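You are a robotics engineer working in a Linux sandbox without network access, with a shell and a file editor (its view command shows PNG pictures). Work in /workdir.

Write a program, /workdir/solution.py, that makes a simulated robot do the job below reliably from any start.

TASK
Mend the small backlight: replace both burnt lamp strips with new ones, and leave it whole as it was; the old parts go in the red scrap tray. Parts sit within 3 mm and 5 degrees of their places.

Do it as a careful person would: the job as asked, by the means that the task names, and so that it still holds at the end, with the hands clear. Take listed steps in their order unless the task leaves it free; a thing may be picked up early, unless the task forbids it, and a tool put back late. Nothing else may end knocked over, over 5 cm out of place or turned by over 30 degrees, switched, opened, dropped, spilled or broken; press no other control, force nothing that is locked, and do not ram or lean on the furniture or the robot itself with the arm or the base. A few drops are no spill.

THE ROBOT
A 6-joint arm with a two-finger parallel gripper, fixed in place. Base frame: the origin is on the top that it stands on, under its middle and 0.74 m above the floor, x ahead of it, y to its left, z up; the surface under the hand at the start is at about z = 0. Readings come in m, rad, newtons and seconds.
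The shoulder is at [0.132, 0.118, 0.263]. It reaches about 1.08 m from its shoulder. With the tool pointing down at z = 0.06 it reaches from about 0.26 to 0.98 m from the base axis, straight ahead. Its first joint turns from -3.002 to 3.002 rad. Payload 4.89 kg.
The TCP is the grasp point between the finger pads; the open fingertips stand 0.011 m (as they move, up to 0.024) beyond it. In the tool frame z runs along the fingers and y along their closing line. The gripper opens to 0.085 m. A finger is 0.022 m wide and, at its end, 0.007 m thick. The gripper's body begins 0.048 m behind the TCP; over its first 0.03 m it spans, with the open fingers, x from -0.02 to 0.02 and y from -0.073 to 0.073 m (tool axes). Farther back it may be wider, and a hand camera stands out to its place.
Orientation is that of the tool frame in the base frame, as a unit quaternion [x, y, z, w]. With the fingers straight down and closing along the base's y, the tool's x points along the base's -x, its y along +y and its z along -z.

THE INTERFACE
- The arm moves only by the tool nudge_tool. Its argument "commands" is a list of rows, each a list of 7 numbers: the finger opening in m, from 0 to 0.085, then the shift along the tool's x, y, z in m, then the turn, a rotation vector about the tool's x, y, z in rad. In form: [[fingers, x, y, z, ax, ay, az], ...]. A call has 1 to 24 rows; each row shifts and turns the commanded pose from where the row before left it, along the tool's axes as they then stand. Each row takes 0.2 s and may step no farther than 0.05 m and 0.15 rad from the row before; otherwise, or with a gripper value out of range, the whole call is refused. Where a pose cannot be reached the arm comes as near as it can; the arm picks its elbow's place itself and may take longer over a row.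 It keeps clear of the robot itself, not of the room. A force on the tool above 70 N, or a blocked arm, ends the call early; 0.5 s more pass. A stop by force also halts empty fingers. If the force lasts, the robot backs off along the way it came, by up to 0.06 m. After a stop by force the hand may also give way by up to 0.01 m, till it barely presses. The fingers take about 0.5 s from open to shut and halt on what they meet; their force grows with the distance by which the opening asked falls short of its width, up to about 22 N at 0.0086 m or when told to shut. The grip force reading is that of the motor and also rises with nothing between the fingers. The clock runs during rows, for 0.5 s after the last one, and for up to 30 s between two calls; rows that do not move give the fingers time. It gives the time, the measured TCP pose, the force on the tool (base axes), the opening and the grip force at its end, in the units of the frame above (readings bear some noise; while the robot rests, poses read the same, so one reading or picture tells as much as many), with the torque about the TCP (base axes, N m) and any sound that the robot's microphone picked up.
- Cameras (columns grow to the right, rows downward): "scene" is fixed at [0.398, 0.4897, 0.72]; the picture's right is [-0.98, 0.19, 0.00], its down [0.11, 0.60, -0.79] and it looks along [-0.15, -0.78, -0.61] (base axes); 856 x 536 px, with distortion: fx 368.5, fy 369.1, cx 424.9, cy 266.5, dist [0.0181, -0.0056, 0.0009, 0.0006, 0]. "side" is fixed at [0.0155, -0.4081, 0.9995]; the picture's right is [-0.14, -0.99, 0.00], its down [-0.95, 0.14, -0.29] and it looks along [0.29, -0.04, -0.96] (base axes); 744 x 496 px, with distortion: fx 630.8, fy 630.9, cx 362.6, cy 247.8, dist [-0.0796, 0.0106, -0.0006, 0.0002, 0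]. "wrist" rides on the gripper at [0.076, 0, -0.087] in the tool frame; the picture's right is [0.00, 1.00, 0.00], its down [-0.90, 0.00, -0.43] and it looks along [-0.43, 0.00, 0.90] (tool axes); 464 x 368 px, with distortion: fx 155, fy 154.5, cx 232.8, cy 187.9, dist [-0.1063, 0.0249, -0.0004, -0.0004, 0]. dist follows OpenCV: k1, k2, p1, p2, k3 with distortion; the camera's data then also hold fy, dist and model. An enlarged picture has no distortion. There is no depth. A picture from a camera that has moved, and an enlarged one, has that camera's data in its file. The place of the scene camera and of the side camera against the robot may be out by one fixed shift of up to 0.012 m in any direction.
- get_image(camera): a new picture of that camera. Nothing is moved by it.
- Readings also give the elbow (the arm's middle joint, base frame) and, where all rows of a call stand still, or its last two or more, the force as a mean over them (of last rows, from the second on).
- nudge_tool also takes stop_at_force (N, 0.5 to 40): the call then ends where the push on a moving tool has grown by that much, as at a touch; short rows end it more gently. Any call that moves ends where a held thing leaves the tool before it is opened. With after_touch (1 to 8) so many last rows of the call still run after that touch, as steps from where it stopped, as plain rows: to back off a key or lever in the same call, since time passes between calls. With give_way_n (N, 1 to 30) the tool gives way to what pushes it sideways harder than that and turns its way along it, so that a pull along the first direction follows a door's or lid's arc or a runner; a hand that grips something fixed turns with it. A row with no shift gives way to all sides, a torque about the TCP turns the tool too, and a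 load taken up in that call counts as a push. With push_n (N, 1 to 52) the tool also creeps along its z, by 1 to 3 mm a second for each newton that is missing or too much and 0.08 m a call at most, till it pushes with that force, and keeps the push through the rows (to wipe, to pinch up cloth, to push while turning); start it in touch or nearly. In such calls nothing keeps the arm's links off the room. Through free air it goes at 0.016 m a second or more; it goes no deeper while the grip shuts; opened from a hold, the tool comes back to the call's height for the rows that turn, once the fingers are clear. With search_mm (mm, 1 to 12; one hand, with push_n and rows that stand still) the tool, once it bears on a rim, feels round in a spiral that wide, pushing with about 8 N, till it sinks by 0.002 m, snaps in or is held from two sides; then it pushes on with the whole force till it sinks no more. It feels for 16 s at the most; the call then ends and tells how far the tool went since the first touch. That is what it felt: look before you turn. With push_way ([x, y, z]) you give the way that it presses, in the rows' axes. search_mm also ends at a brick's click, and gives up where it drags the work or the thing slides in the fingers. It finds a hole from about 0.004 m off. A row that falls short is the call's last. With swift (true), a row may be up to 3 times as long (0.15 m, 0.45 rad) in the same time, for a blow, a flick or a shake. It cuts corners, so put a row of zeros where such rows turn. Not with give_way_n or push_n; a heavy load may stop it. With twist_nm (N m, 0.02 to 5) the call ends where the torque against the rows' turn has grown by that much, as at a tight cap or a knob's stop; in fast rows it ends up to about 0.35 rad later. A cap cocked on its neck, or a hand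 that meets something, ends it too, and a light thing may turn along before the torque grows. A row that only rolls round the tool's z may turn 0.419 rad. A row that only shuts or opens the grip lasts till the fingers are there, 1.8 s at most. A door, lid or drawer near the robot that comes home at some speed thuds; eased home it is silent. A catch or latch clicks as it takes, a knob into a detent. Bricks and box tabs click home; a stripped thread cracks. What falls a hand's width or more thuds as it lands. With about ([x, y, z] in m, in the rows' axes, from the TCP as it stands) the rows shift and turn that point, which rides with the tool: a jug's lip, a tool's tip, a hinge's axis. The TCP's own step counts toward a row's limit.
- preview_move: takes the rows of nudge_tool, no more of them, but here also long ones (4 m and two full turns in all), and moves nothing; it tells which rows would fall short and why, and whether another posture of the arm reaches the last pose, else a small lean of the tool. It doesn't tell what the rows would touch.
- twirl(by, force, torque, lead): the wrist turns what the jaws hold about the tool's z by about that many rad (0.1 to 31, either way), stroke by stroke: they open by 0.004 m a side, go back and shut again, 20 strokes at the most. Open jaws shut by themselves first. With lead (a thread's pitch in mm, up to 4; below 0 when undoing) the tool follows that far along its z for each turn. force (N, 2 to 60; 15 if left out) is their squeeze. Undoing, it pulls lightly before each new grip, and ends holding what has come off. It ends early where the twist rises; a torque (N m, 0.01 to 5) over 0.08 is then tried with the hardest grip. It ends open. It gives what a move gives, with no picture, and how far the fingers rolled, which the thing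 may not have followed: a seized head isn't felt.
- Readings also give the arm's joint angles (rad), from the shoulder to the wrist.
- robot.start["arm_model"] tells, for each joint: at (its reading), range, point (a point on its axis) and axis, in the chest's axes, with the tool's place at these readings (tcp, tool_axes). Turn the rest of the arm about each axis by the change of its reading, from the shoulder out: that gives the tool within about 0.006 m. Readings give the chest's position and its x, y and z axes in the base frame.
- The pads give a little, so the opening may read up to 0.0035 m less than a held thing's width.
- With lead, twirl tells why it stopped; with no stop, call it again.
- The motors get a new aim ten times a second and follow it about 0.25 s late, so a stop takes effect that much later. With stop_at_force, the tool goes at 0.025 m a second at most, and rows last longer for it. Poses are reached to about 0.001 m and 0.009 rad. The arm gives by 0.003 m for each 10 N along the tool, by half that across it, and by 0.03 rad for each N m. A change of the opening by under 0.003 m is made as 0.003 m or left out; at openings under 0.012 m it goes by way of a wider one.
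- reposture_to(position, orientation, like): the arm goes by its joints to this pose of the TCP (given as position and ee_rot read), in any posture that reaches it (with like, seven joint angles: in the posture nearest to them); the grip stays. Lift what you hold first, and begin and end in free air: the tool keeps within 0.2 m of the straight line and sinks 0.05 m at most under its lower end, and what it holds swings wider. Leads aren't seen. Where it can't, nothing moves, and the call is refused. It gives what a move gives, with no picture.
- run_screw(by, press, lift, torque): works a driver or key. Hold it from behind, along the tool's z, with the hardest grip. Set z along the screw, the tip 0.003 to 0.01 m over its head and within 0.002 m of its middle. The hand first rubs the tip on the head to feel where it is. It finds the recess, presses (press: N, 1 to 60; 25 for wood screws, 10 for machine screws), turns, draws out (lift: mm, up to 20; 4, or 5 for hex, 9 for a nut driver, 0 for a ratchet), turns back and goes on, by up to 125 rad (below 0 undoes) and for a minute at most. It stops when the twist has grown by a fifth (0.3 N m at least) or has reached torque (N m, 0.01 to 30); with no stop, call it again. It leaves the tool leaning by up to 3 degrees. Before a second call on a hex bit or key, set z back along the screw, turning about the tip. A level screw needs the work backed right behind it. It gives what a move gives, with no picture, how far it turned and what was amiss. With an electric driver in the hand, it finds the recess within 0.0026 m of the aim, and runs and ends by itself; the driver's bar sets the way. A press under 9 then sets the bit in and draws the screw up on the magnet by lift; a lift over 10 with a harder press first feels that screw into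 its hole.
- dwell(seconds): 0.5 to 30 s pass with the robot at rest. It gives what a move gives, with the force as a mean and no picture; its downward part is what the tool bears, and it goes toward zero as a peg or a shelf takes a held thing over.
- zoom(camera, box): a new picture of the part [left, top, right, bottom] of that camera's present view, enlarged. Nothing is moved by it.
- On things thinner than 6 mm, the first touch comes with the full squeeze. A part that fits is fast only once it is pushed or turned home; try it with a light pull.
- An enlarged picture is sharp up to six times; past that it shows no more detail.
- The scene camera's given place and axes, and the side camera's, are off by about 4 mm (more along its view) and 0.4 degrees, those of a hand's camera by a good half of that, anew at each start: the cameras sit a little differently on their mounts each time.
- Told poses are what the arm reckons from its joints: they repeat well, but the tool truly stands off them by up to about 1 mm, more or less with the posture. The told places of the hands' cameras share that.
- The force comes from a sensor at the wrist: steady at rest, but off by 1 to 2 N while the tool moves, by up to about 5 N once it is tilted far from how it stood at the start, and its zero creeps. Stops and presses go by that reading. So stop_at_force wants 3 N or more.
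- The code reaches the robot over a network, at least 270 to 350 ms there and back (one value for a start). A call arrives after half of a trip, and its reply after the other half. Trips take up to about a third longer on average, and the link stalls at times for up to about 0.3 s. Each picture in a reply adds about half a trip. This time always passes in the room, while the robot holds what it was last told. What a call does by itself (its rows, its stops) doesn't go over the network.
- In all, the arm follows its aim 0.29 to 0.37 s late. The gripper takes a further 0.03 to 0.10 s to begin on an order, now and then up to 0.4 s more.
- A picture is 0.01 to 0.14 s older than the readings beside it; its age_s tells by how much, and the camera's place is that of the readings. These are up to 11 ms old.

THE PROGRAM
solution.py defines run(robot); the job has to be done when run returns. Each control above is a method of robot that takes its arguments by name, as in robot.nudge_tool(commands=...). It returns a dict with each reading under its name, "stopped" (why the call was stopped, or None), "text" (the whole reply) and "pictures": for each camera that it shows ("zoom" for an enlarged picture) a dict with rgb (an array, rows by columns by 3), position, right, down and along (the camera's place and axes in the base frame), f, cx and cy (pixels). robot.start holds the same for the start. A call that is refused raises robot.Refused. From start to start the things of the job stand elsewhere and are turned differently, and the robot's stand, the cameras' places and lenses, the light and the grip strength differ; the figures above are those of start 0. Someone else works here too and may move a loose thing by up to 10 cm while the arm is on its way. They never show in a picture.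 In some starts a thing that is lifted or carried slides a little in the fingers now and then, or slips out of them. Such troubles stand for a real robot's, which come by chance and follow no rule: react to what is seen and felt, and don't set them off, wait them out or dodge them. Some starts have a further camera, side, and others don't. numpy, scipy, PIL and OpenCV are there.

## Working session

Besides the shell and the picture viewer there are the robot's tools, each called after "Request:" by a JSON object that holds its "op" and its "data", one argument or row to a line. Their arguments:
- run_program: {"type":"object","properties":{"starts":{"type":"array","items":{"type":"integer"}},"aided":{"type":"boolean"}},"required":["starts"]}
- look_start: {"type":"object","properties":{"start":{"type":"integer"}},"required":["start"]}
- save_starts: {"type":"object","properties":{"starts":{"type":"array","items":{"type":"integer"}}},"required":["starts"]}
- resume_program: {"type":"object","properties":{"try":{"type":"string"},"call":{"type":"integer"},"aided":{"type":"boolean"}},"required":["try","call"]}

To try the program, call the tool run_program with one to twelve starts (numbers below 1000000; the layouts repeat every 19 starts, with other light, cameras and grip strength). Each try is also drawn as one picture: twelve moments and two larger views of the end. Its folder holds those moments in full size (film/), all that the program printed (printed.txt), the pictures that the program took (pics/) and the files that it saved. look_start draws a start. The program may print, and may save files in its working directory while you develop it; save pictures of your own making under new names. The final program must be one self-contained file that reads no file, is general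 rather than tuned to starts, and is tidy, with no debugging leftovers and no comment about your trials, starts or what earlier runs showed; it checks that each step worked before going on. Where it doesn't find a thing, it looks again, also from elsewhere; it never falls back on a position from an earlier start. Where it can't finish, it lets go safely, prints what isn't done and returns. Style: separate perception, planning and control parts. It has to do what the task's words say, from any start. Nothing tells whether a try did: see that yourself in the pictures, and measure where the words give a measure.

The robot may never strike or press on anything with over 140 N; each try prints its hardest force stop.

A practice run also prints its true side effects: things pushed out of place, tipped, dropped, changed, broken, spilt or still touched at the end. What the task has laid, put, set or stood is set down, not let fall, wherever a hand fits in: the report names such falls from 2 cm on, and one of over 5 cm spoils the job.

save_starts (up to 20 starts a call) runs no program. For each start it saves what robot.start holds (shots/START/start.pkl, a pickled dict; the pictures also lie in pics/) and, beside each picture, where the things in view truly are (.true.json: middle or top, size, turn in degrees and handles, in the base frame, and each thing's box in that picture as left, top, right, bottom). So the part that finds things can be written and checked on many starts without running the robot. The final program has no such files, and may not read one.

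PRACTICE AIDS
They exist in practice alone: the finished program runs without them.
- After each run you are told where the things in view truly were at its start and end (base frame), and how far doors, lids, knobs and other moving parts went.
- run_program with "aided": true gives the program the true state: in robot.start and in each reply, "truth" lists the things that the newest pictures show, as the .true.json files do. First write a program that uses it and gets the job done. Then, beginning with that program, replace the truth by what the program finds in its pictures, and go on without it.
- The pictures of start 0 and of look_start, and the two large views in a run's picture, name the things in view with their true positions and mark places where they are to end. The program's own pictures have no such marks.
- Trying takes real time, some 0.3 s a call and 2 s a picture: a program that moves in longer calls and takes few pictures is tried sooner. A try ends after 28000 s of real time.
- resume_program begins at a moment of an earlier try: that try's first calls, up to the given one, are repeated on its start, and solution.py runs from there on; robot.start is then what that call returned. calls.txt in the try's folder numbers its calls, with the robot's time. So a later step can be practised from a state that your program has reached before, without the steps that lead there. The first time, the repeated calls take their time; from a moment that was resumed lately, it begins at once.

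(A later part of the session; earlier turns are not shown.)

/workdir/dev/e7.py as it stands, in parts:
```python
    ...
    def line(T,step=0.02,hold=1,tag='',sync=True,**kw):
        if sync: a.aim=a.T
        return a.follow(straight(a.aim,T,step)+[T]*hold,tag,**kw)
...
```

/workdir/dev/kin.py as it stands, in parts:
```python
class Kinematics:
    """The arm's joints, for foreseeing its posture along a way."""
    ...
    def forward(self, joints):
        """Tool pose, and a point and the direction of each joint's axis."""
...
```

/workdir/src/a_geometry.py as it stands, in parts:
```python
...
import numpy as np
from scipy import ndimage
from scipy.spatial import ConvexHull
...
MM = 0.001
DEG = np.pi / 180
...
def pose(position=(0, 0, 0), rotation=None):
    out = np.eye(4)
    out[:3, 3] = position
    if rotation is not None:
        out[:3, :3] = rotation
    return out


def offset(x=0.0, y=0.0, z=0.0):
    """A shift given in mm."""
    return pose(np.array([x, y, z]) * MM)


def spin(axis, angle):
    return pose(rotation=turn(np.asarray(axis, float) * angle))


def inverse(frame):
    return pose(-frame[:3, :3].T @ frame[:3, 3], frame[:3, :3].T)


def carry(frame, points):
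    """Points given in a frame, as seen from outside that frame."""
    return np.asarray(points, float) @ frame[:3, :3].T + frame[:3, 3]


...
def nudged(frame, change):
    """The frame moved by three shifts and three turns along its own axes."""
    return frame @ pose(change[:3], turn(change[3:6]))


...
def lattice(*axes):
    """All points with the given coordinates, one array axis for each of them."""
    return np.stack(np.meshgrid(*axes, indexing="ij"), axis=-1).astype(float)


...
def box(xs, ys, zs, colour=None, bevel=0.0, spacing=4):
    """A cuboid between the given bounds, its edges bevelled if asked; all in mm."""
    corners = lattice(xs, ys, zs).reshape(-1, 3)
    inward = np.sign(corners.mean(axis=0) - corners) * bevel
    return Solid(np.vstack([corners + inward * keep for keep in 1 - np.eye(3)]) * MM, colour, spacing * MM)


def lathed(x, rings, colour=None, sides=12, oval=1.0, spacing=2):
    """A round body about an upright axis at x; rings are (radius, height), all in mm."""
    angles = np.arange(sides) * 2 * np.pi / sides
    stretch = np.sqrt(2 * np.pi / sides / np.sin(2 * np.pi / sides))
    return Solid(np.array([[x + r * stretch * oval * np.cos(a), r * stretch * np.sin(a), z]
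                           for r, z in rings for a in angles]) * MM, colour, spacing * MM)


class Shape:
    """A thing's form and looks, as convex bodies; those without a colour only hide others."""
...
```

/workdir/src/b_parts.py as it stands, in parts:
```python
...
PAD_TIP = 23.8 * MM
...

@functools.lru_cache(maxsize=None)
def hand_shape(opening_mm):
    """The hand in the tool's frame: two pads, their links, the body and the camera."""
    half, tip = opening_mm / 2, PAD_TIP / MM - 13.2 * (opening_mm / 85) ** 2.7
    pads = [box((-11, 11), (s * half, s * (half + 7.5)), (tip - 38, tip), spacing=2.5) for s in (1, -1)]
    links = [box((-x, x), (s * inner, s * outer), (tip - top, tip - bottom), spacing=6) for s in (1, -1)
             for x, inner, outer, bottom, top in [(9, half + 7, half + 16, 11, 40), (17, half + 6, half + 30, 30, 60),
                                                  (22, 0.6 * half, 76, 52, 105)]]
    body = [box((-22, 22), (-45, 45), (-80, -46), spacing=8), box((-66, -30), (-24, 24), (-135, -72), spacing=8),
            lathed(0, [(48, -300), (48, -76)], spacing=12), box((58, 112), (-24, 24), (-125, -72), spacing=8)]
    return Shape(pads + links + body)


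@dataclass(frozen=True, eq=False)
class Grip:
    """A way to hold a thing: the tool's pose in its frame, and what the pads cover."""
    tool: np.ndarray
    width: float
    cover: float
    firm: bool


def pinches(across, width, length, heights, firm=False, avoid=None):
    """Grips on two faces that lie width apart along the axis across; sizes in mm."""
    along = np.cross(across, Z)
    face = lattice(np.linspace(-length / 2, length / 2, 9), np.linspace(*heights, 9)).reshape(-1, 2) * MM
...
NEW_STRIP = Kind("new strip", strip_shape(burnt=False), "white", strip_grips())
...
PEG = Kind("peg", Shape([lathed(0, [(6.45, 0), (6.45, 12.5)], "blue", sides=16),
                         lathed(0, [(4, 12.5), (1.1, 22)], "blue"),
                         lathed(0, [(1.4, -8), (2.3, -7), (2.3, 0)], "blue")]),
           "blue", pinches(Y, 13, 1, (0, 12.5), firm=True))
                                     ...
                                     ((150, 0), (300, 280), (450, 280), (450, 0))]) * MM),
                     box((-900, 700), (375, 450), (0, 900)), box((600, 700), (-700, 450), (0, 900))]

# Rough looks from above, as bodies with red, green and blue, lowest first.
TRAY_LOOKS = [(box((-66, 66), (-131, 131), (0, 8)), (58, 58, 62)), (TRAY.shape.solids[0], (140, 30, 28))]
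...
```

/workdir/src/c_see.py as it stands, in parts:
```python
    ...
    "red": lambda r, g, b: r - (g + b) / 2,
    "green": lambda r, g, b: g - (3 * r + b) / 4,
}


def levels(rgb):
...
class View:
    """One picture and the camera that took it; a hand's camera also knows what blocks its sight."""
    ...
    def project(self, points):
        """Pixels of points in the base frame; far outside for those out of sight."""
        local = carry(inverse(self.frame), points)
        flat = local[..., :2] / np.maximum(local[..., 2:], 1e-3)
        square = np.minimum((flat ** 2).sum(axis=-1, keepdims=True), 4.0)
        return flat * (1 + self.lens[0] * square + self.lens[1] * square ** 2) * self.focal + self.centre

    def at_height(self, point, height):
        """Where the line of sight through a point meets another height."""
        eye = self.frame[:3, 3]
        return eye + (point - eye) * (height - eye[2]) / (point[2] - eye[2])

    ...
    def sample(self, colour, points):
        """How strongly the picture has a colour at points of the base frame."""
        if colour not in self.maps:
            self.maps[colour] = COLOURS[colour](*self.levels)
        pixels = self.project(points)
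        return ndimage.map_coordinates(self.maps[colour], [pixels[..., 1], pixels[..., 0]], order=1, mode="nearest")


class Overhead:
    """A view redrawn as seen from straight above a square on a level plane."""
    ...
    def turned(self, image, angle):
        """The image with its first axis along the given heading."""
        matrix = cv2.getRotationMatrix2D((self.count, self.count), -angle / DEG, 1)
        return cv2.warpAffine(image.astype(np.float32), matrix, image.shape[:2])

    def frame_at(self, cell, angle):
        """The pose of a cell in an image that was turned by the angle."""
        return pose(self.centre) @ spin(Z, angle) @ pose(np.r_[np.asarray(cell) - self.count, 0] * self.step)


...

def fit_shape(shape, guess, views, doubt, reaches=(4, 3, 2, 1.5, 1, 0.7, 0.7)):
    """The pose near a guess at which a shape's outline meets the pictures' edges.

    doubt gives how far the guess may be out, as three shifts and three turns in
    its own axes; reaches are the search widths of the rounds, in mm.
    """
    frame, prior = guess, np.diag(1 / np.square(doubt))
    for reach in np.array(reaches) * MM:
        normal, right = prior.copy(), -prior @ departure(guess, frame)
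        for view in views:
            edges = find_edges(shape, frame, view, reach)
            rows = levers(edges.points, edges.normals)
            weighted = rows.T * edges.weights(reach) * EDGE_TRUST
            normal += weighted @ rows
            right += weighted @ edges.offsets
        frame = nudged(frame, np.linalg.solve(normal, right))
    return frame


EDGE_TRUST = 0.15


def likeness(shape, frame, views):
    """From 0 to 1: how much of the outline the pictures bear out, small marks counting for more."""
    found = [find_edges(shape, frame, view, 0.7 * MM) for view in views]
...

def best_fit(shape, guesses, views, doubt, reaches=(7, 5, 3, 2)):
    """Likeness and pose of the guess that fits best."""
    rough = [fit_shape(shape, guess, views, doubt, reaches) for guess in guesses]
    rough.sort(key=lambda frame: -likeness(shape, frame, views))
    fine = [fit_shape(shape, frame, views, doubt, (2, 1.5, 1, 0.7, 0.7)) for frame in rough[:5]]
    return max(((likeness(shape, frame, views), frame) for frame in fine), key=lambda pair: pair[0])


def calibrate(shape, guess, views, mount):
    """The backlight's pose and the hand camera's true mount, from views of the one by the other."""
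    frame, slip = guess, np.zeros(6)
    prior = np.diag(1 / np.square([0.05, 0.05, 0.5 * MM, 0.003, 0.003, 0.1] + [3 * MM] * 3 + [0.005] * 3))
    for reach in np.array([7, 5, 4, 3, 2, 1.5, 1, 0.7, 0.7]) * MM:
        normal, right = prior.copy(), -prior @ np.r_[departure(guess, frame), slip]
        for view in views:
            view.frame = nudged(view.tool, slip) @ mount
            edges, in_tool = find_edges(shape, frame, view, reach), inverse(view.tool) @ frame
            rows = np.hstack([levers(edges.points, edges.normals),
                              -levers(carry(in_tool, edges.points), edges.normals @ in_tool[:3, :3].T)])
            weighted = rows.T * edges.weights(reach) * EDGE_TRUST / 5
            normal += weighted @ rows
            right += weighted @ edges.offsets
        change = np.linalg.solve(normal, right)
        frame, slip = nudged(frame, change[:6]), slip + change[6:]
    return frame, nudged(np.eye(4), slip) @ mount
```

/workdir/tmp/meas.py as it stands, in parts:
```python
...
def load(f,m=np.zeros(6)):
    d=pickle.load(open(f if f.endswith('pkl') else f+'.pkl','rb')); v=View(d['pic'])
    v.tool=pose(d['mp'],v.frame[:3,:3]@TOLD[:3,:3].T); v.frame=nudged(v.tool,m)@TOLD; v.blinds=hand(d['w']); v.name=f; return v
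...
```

View /workdir/tmp/m.png

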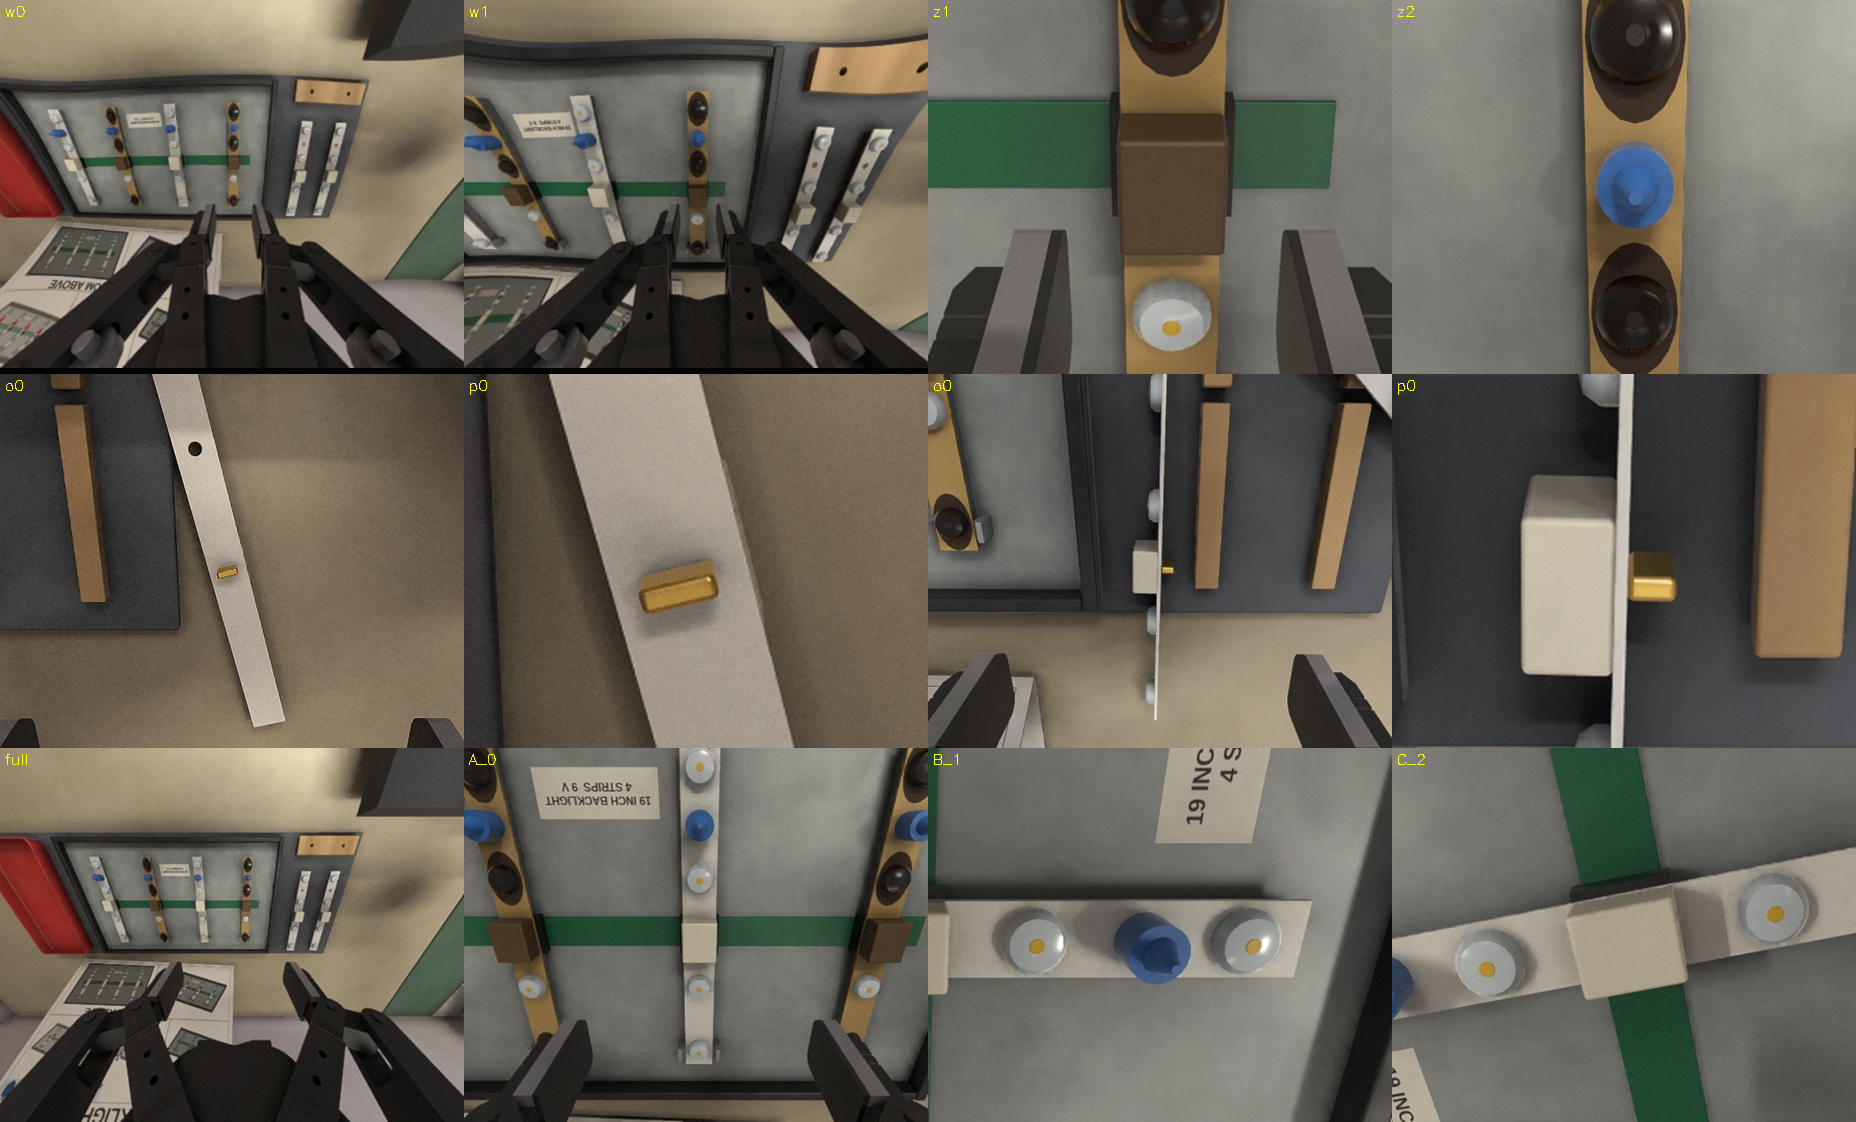

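```bash
cd /workdir; python3 - <<'E'
import pickle,numpy as np,cv2
exec(''.join(open(f'/workdir/src/{n}.py').read() for n in ['a_geometry','b_parts','c_see'])+open('dev/kin.py').read())
np.set_printoptions(precision=3,suppress=True,linewidth=200)
s=pickle.load(open('shots/4/start.pkl','rb'))
print({k:v for k,v in s.items() if k not in('pictures','text','arm_model')})
k=Kinematics(s); T,p,a=k.forward(np.array(s['joint angles'])[k.used]); print(T,p,a,k.limits,sep='\n')
ims=[]
for i in (4,0,3):
  s=pickle.load(open(f'shots/{i}/start.pkl','rb'))
  for c in ('scene','side'):
    v=View(s['pictures'][c]); g=lattice(np.arange(-.3,.95,.003),np.arange(-1,.5,.003),[0.03])[:,:,0]; px=v.project(g).astype(np.float32)
    im=cv2.remap(s['pictures'][c]['rgb'][:,:,::-1].copy(),px[...,0],px[...,1],1)
    for x in np.arange(-.3,.95,.1): im[int(round((x+.3)/.003)),::4]=(0,255,255) if abs(x)>.01 else (0,0,255)
    for y in np.arange(-1,.5,.1): im[::4,int(round((y+1)/.003))]=(0,255,255) if abs(y)>.01 else (0,0,255)
    ims.append(im)
cv2.imwrite('tmp/m.png',np.vstack([np.hstack(ims[0::2]),np.hstack(ims[1::2])]))
E
grep -n "heard" -m3 runs/010_start18/log.txt | cut -c1-400; grep -h "preview" -m2 runs/*/calls.txt | head -3
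```

```text
{'stopped': None, 'clock': 0.0, 'position': [0.525, -0.1639, 0.2789], 'ee_rot': [0.0, 1.0, 0.0, 0.0], 'contact_force': [0.0, 0.0, 0.0], 'ft_torque': [0.0, 0.0, 0.0], 'width': 0.0851, 'gripper_force': 0.1, 'joint angles': [-0.614, 0.045, 0.0, 1.963, 2.009, 1.571, -0.614], 'elbow': [0.0798, -0.0061, 0.688], 'chest position': [0.0001, -0.0001, 0.2631], 'chest axes': [[1.0, 0.0, 0.0], [0.0, 1.0, 0.0], [0.0, 0.0, 1.0]]}
[[-1.     0.     0.001  0.525]
 [-0.     1.    -0.001 -0.164]
 [-0.001 -0.001 -1.     0.28 ]
 [ 0.     0.     0.     1.   ]]
[[ 0.06  -0.     0.263]
 [ 0.14   0.113  0.263]
 [ 0.08  -0.005  0.688]
 [ 0.37  -0.21   0.522]
 [ 0.443 -0.106  0.522]
 [ 0.525 -0.164  0.422]]
[[ 0.     0.     1.   ]
 [ 0.576  0.817  0.   ]
 [ 0.576  0.817 -0.   ]
 [-0.576 -0.817  0.   ]
 [-0.817  0.576 -0.001]
 [ 0.001 -0.001 -1.   ]]
[[-2.967  2.967]
 [-1.658  1.955]
 [ 0.035  2.862]
 [-1.152  4.765]
 [-2.967  2.967]
 [-3.054  3.054]]
15:pull     t=30.0 p=[ 0.2365 -0.3697  0.0677] err=[ 0.5  0.3 -0.3] F=[0.1, 0.1, -0.7] w=0.013 gf=28.4 stop=None {'mean force': [0.05, 0.03, -0.45], 'heard': 'pop'}
95:search   t=184.4 p=[ 0.231  -0.3629  0.0463] err=[-7.2  7.1 -4.3] F=[-0.7, -4.3, 6.8] w=0.013 gf=28.7 stop=None {'mean force': [-1.21, 0.01, 8.27], 'the tool went since the first touch': [-0.007, 0.0075, -0.0032], 'heard': 'pop'}
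96:   TEXT 82, 0.367, 0.0, 2.459, 2.836, 1.555, -1.527] | elbow: [0.081, -0.151, 0.6599] | joints allow a turn about the tool's z of: [4.538, -1.396] | the tool went since the first touch: [-0.007, 0.0075, -0.0032] | chest position: [-0.0, -0.0001, 0.263] | chest axes: [[1.0, 0.0, 0.0], [0.0, 1.0, -0.0001], [0.0, 0.0001, 1.0]] | heard: pop
1 0.2 s preview_move
4 5.4 s preview_move
```

View /workdir/tmp/m.png

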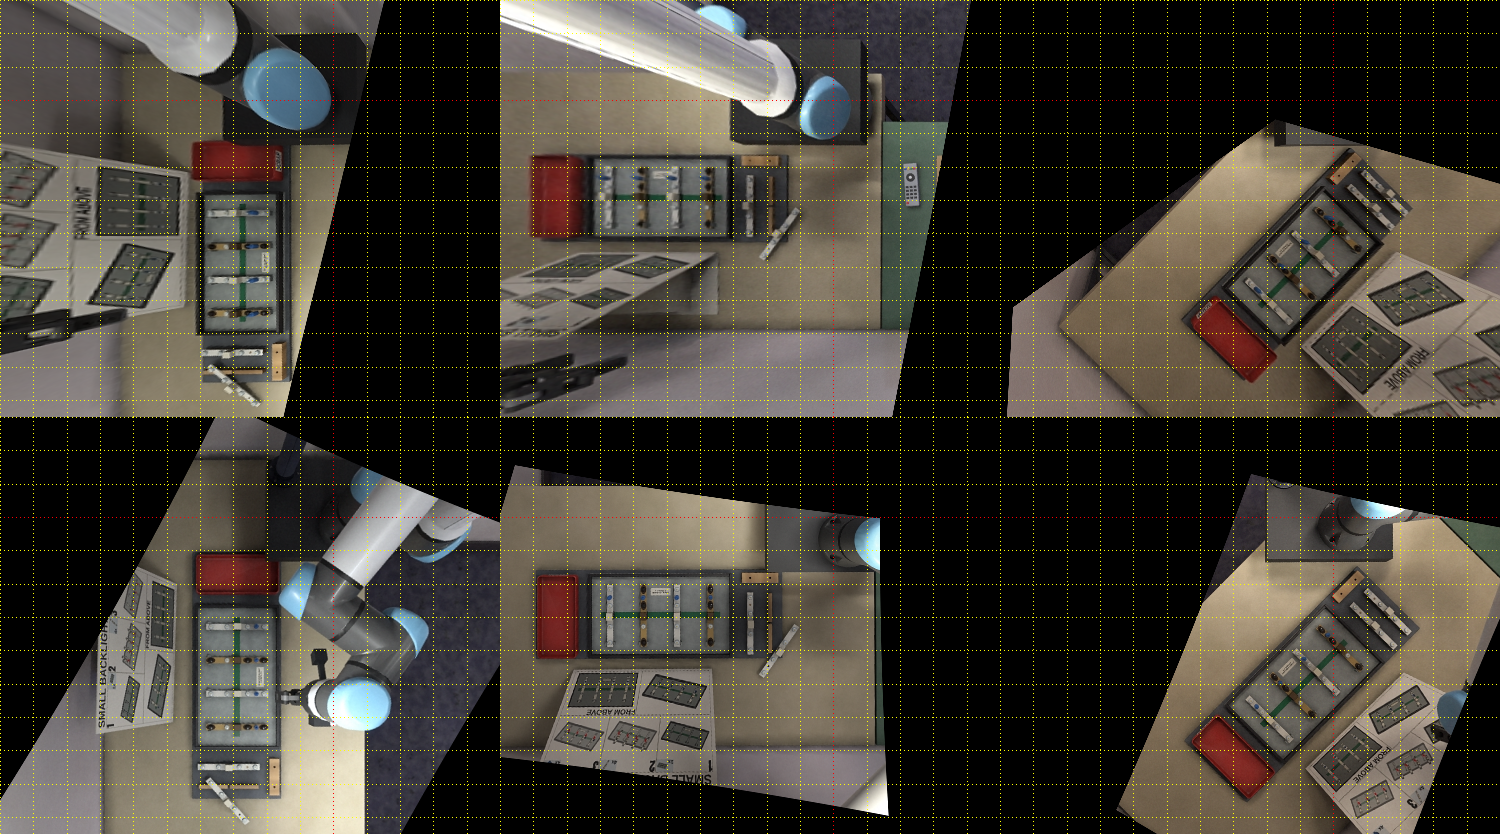

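```bash
cd /workdir; python3 - <<'E'
import pickle,numpy as np,cv2
exec(''.join(open(f'/workdir/src/{n}.py').read() for n in ['a_geometry','b_parts','c_see'])+open('dev/kin.py').read())
ims=[]
for i,c in [(0,'scene'),(0,'side'),(3,'side'),(4,'scene'),(4,'side'),(21,'scene'),(21,'side'),(1,'scene')]:
    s=pickle.load(open(f'shots/{i}/start.pkl','rb'))
    if c not in s['pictures']: c='scene'
    v=View(s['pictures'][c]); im=cv2.resize(((s['pictures'][c]['rgb'][:,:,::-1]/255.)**.55*255).astype(np.uint8),None,fx=2,fy=2)
    P=lattice([-.15,.15],[-.2,.2],[.07,.1]).reshape(-1,3); px=v.project(P)*2
    for a in range(8):
        for b in range(a):
            if (P[a]!=P[b]).sum()==1: cv2.line(im,tuple(px[a].astype(int)),tuple(px[b].astype(int)),(0,255,255),1)
    m=px.mean(0).astype(int); im=np.pad(im,((600,600),(600,600),(0,0)))[m[1]+250:m[1]+950,m[0]+250:m[0]+950]
    ims.append(cv2.resize(im,(450,450),interpolation=cv2.INTER_AREA))
cv2.imwrite('tmp/m.png',np.vstack([np.hstack(ims[:4]),np.hstack(ims[4:])]))
E
```

```text
(no output)
```

View /workdir/tmp/m.png

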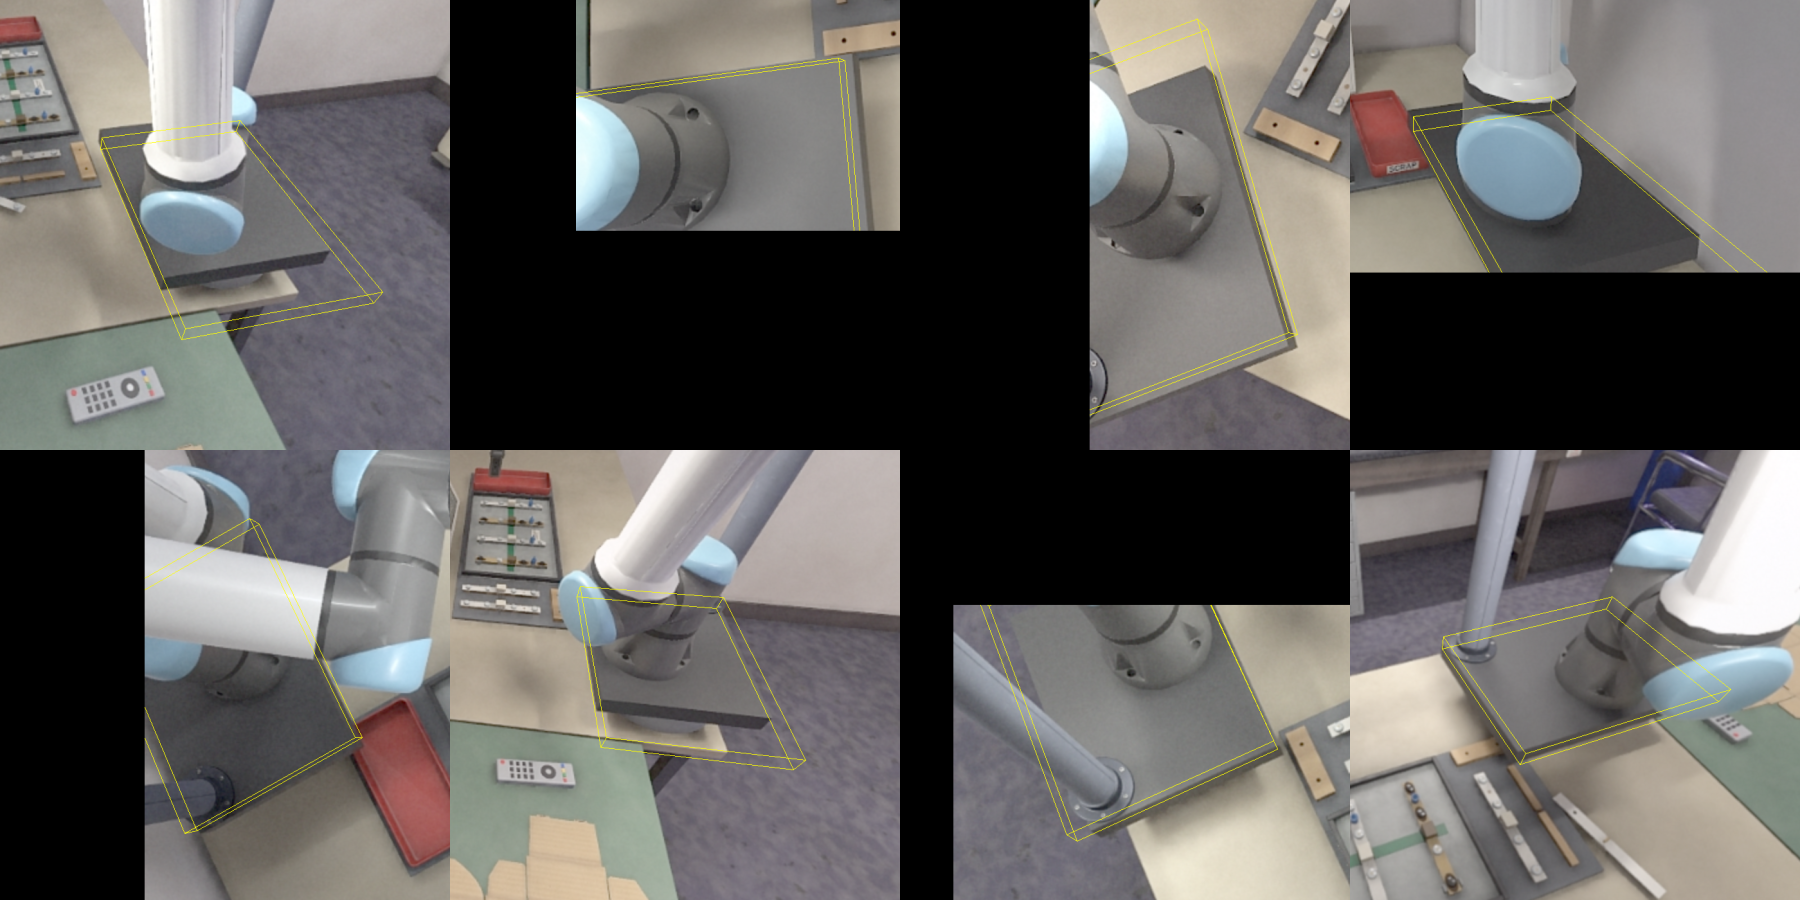

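```bash
cd /workdir; python3 - <<'E'
import re
s=open('src/c_see.py').read()
s=s.replace('''

EDGE_TRUST = 0.15

''','''

''')
s=s.replace('''    "green": lambda r, g, b: g - (3 * r + b) / 4,
}
''','''    "green": lambda r, g, b: g - (3 * r + b) / 4,
}
EDGE_TRUST = 0.15
''')
s=s.replace('''def fit_shape(shape, guess, views, doubt, reaches=(4, 3, 2, 1.5, 1, 0.7, 0.7)):
    """The pose near a guess at which a shape's outline meets the pictures' edges.

    doubt gives how far the guess may be out, as three shifts and three turns in
    its own axes; reaches are the search widths of the rounds, in mm.
    """
    frame, prior = guess, np.diag(1 / np.square(doubt))
''','''def doubt(shifts, turns, axes=np.eye(3)):
    """The weight of a guess that may be out by these shifts (mm) and turns (degrees) along the axes."""
    both = np.kron(np.eye(2), axes[:3, :3])
    return both @ np.diag(1 / np.square(np.r_[np.multiply(shifts, MM), np.multiply(turns, DEG)])) @ both.T


def fit_shape(shape, guess, views, prior, reaches=(4, 3, 2, 1.5, 1, 0.7, 0.7)):
    """The pose near a guess at which a shape's outline meets the pictures' edges.

    reaches are the search widths of the rounds, in mm.
    """
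    frame = guess
''')
a=s.index('def best_fit'); b=s.index('def calibrate')
s=s[:a]+'''def best_fit(shape, guesses, views, prior, reaches=(7, 5, 3, 2)):
    """Likeness and pose of the guess that fits best."""
    rough = [fit_shape(shape, guess, views, prior, reaches) for guess in guesses]
    rough.sort(key=lambda frame: -likeness(shape, frame, views))
    fine = [fit_shape(shape, frame, views, prior, (2, 1.5, 1, 0.7, 0.7)) for frame in rough[:6]]
    return max(((likeness(shape, frame, views), frame) for frame in fine), key=lambda pair: pair[0])


'''+s[b:]
s=s.replace('''    prior = np.diag(1 / np.square([0.05, 0.05, 0.5 * MM, 0.003, 0.003, 0.1] + [3 * MM] * 3 + [0.005] * 3))
''','''    prior = linalg.block_diag(doubt((50, 50, 0.5), (0.1, 0.1, 5)), doubt((3, 3, 3), (0.3, 0.3, 0.3)))
''')
s+='''

def scorch(seat, view):
    """How much browner and darker than the backlight's floor the strip in a seat looks."""
    connector = carry(seat, lattice([-5, 0, 5], [-4, 0, 4], [12]).reshape(-1, 3) * MM)
    floor = carry(seat, lattice([-40, 40], [-35, -25, 25, 35], [-9]).reshape(-1, 3) * MM)
    return np.median(view.sample("white", floor)) - np.median(view.sample("white", connector))


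def bar_spots(above, cue):
    """Poses of strip-like bars in an overhead image, the clearest first."""
    layer, length = above.layer(cue), round(186 * MM / above.step)
    angles, scores = np.arange(0, 180, 3) * DEG, []
    for angle in angles:
        image = ndimage.uniform_filter(above.turned(layer, angle), (3, 1))
        ridge = np.zeros(image.shape, np.float32)
        for core, beside in ((3, 4), (7, 7)):
            flanks = np.maximum(np.roll(image, beside, axis=1), np.roll(image, -beside, axis=1))
            ridge = np.maximum(ridge, ndimage.uniform_filter(image, (1, core)) - flanks)
        ridge = np.sqrt(ridge) * (above.turned(ndimage.minimum_filter(above.seen, 5), angle) > 0.9)
        scores.append(ndimage.uniform_filter(ridge, (length, 3)))
    spots = []
    for angle, score in zip(angles, scores):
        peaks = (score == ndimage.maximum_filter(score, (41, 9))) & (score > 0.25)
        spots += [(score[tuple(cell)], above.frame_at(cell, angle)) for cell in np.argwhere(peaks)]
    kept = []
    for _, spot in sorted(spots, key=lambda pair: -pair[0]):
        if not any(same_bar(spot, other) for other in kept):
            kept.append(spot)
    return kept


def same_bar(first, second):
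    along, across, _ = carry(inverse(second), first[:3, 3])
    return abs(along) < 0.1 and abs(across) < 0.012 and abs(first[:3, 0] @ second[:3, 0]) > np.cos(14 * DEG)


def blob_spots(above, cue):
    """Poses of peg-sized patches of a colour in an overhead image, the nearest first."""
    layer = above.layer(cue)
    labels, count = ndimage.label((layer > np.median(layer[above.seen]) + 0.3) & above.seen)
    patches = [above.points[labels == index + 1] for index in range(count)]
    middles = [patch.mean(axis=0) for patch in patches if 50 < len(patch) * (above.step / MM) ** 2 < 900]
    return [pose(middle) for middle in sorted(middles, key=lambda middle: np.linalg.norm(middle - above.centre))]


def sightings(kind, view, centre, reach):
    """Where a picture may show things of a kind, taken to lie at the centre's height."""
    above = Overhead(view, centre, reach, 2 * MM)
    if not above.seen.any():
        return []
    return (blob_spots if kind is PEG else bar_spots)(above, kind.cue)


def attitudes(kind, view, spot):
    """The ways that a thing might lie or stand where a picture shows it."""
    if kind is PEG:
        ways = [np.eye(4)] + [spin(Z, angle) @ spin(Y, 90 * DEG) for angle in np.arange(0, 360, 30) * DEG]
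        ways = [way @ offset(z=-7) for way in ways]
    else:
        ways = [spin(Z, flip) @ offset(along) @ spin(X, roll) for flip in (0, np.pi) for along in (-5, 5)
                for roll in np.arange(0, 360, 45) * DEG]
    return [pose(view.at_height(spot[:3, 3], height * MM), spot[:3, :3]) @ way
            for height in (9, 19, 29) for way in ways]
'''
open('src/c_see.py','w').write(s)
s=open('src/a_geometry.py').read()
s=s.replace("from scipy import ndimage","from scipy import linalg, ndimage")
open('src/a_geometry.py','w').write(s)
s=open('src/b_parts.py').read()
s=s.replace('''# Rough looks''','''ROBOT_STAND = [box((-155, 155), (-220, 155), (0, 104)), lathed(60, [(90, 0), (90, 400)])]

# Rough looks''').replace(''', (0, 900))]

ROBOT''',''', (0, 900))]
ROBOT''')
a=s.index('@functools.lru_cache'); b=s.index('@dataclass(frozen=True, eq=False)\nclass Grip')
s=s[:a]+'''@functools.lru_cache(maxsize=None)
def finger_shape(opening_mm):
    """The two pads and their links, in the tool's frame."""
    half, tip = opening_mm / 2, PAD_TIP / MM - 13.2 * (opening_mm / 85) ** 2.7
    pads = [box((-11, 11), (s * half, s * (half + 7.5)), (tip - 38, tip), spacing=2.5) for s in (1, -1)]
    links = [box((-x, x), (s * inner, s * outer), (tip - top, tip - bottom), spacing=6) for s in (1, -1)
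             for x, inner, outer, bottom, top in [(9, half + 7, half + 16, 11, 40), (17, half + 6, half + 30, 30, 60),
                                                  (22, 0.6 * half, 76, 52, 105)]]
    return Shape(pads + links)


PALM = Shape([box((-22, 22), (-45, 45), (-80, -46), spacing=8), box((-66, -30), (-24, 24), (-135, -72), spacing=8),
              lathed(0, [(48, -300), (48, -76)], spacing=12), box((58, 112), (-24, 24), (-125, -72), spacing=8)])


'''+s[b:]
s=s.replace('''    cover: float
    firm: bool
''','''    cover: float
    firm: bool

    @property
    def opening(self):
        return max(self.width + 8 * MM, 14 * MM)
''')
open('src/b_parts.py','w').write(s)
E
cat > tmp/t_find.py <<'E'
import pickle,time,json,sys,glob
exec(''.join(open(f'/workdir/src/{n}.py').read() for n in ['a_geometry','b_parts','c_see']))
np.set_printoptions(precision=3,suppress=True,linewidth=200)
TOLD=pose([0.076,0,-0.0872],Rotation.from_matrix(np.array([[0,1,0],[-0.9027,0,-0.4303],[-0.4303,0,0.9027]]).T).as_matrix())
def load(f,m=np.zeros(6)):
    d=pickle.load(open(f+'.pkl','rb')); v=View(d['pic'])
    v.tool=pose(d['mp'],v.frame[:3,:3]@TOLD[:3,:3].T); v.frame=nudged(v.tool,m)@TOLD; v.blinds=finger_shape(round(d['w']*1e3)); return v
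_,mounts=pickle.load(open('tmp/meas.pkl','rb'))
for run,m,c in (('005_start6',mounts[1],[0.38,-0.25,0.018]),('005_start1',mounts[2],[0.29,-0.125,0.018])):
    V=[load(f'runs/{run}/o{i}',m) for i in range(4)]
    for v in V:
        t=time.time(); S=sightings(NEW_STRIP,v,np.array(c),0.2); print(run,'t',round(time.time()-t,1),len(S))
        for s in S[:3]:
            t=time.time(); sc,F=best_fit(NEW_STRIP.shape,attitudes(NEW_STRIP,v,s),[v],doubt((10,10,10),(25,8,5)))
            print('   ',s[:3,3],s[:2,0],'->',round(sc,2),F[:3,3],F[:3,0],F[:3,2],round(time.time()-t,1))
E
python3 tmp/t_find.py
```

```text
005_start6 t 0.1 2
    [ 0.41  -0.282  0.018] [1. 0.] -> 0.54 [ 0.405 -0.28   0.011] [ 0.998 -0.028 -0.049] [-0.029 -0.999 -0.029] 1.0
    [ 0.418 -0.293  0.018] [-0.966  0.259] -> 0.17 [ 0.42  -0.293  0.021] [ 0.958 -0.282  0.044] [-0.112 -0.511 -0.852] 0.9
005_start6 t 0.1 2
    [ 0.395 -0.273  0.018] [-0.999  0.052] -> 0.72 [ 0.4   -0.274  0.016] [ 0.999 -0.034  0.011] [-0.034 -0.999  0.007] 0.9
    [ 0.369 -0.27   0.018] [-0.951  0.309] -> 0.16 [ 0.362 -0.261  0.003] [ 0.953 -0.303 -0.011] [-0.078 -0.282  0.956] 1.0
005_start6 t 0.1 1
    [ 0.392 -0.276  0.018] [1. 0.] -> 0.64 [ 0.401 -0.276  0.012] [ 0.999 -0.015 -0.036] [-0.035 -0.767 -0.641] 1.0
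005_start6 t 0.1 2
    [ 0.393 -0.273  0.018] [-0.999  0.052] -> 0.73 [ 0.4   -0.273  0.015] [ 1.    -0.028 -0.002] [-0.028 -1.     0.008] 0.9
    [ 0.364 -0.268  0.018] [-0.951  0.309] -> 0.16 [ 0.368 -0.265  0.004] [-0.951  0.306 -0.046] [ 0.26   0.71  -0.654] 0.9
005_start1 t 0.1 1
    [ 0.292 -0.124  0.018] [0.966 0.259] -> 0.95 [ 0.292 -0.125  0.016] [-0.969 -0.248  0.012] [-0.002 -0.042 -0.999] 0.9
005_start1 t 0.1 2
    [ 0.292 -0.126  0.018] [0.966 0.259] -> 0.96 [ 0.292 -0.125  0.015] [-0.969 -0.249  0.005] [ 0.002 -0.027 -1.   ] 1.0
    [ 0.29  -0.145  0.018] [1. 0.] -> 0.2 [ 0.293 -0.143  0.016] [-1.    -0.004 -0.02 ] [-0.02   0.048  0.999] 0.9
005_start1 t 0.1 1
    [ 0.292 -0.126  0.018] [0.966 0.259] -> 0.94 [ 0.292 -0.125  0.015] [-0.968 -0.249  0.006] [-0.004 -0.007 -1.   ] 0.9
005_start1 t 0.1 2
    [ 0.292 -0.126  0.018] [0.966 0.259] -> 0.95 [ 0.293 -0.126  0.015] [-0.969 -0.249  0.004] [-0.003 -0.002 -1.   ] 0.9
    [ 0.288 -0.191  0.018] [1. 0.] -> 0.35 [ 0.283 -0.193  0.007] [-0.999  0.003  0.04 ] [ 0.025 -0.718  0.695] 1.0
```

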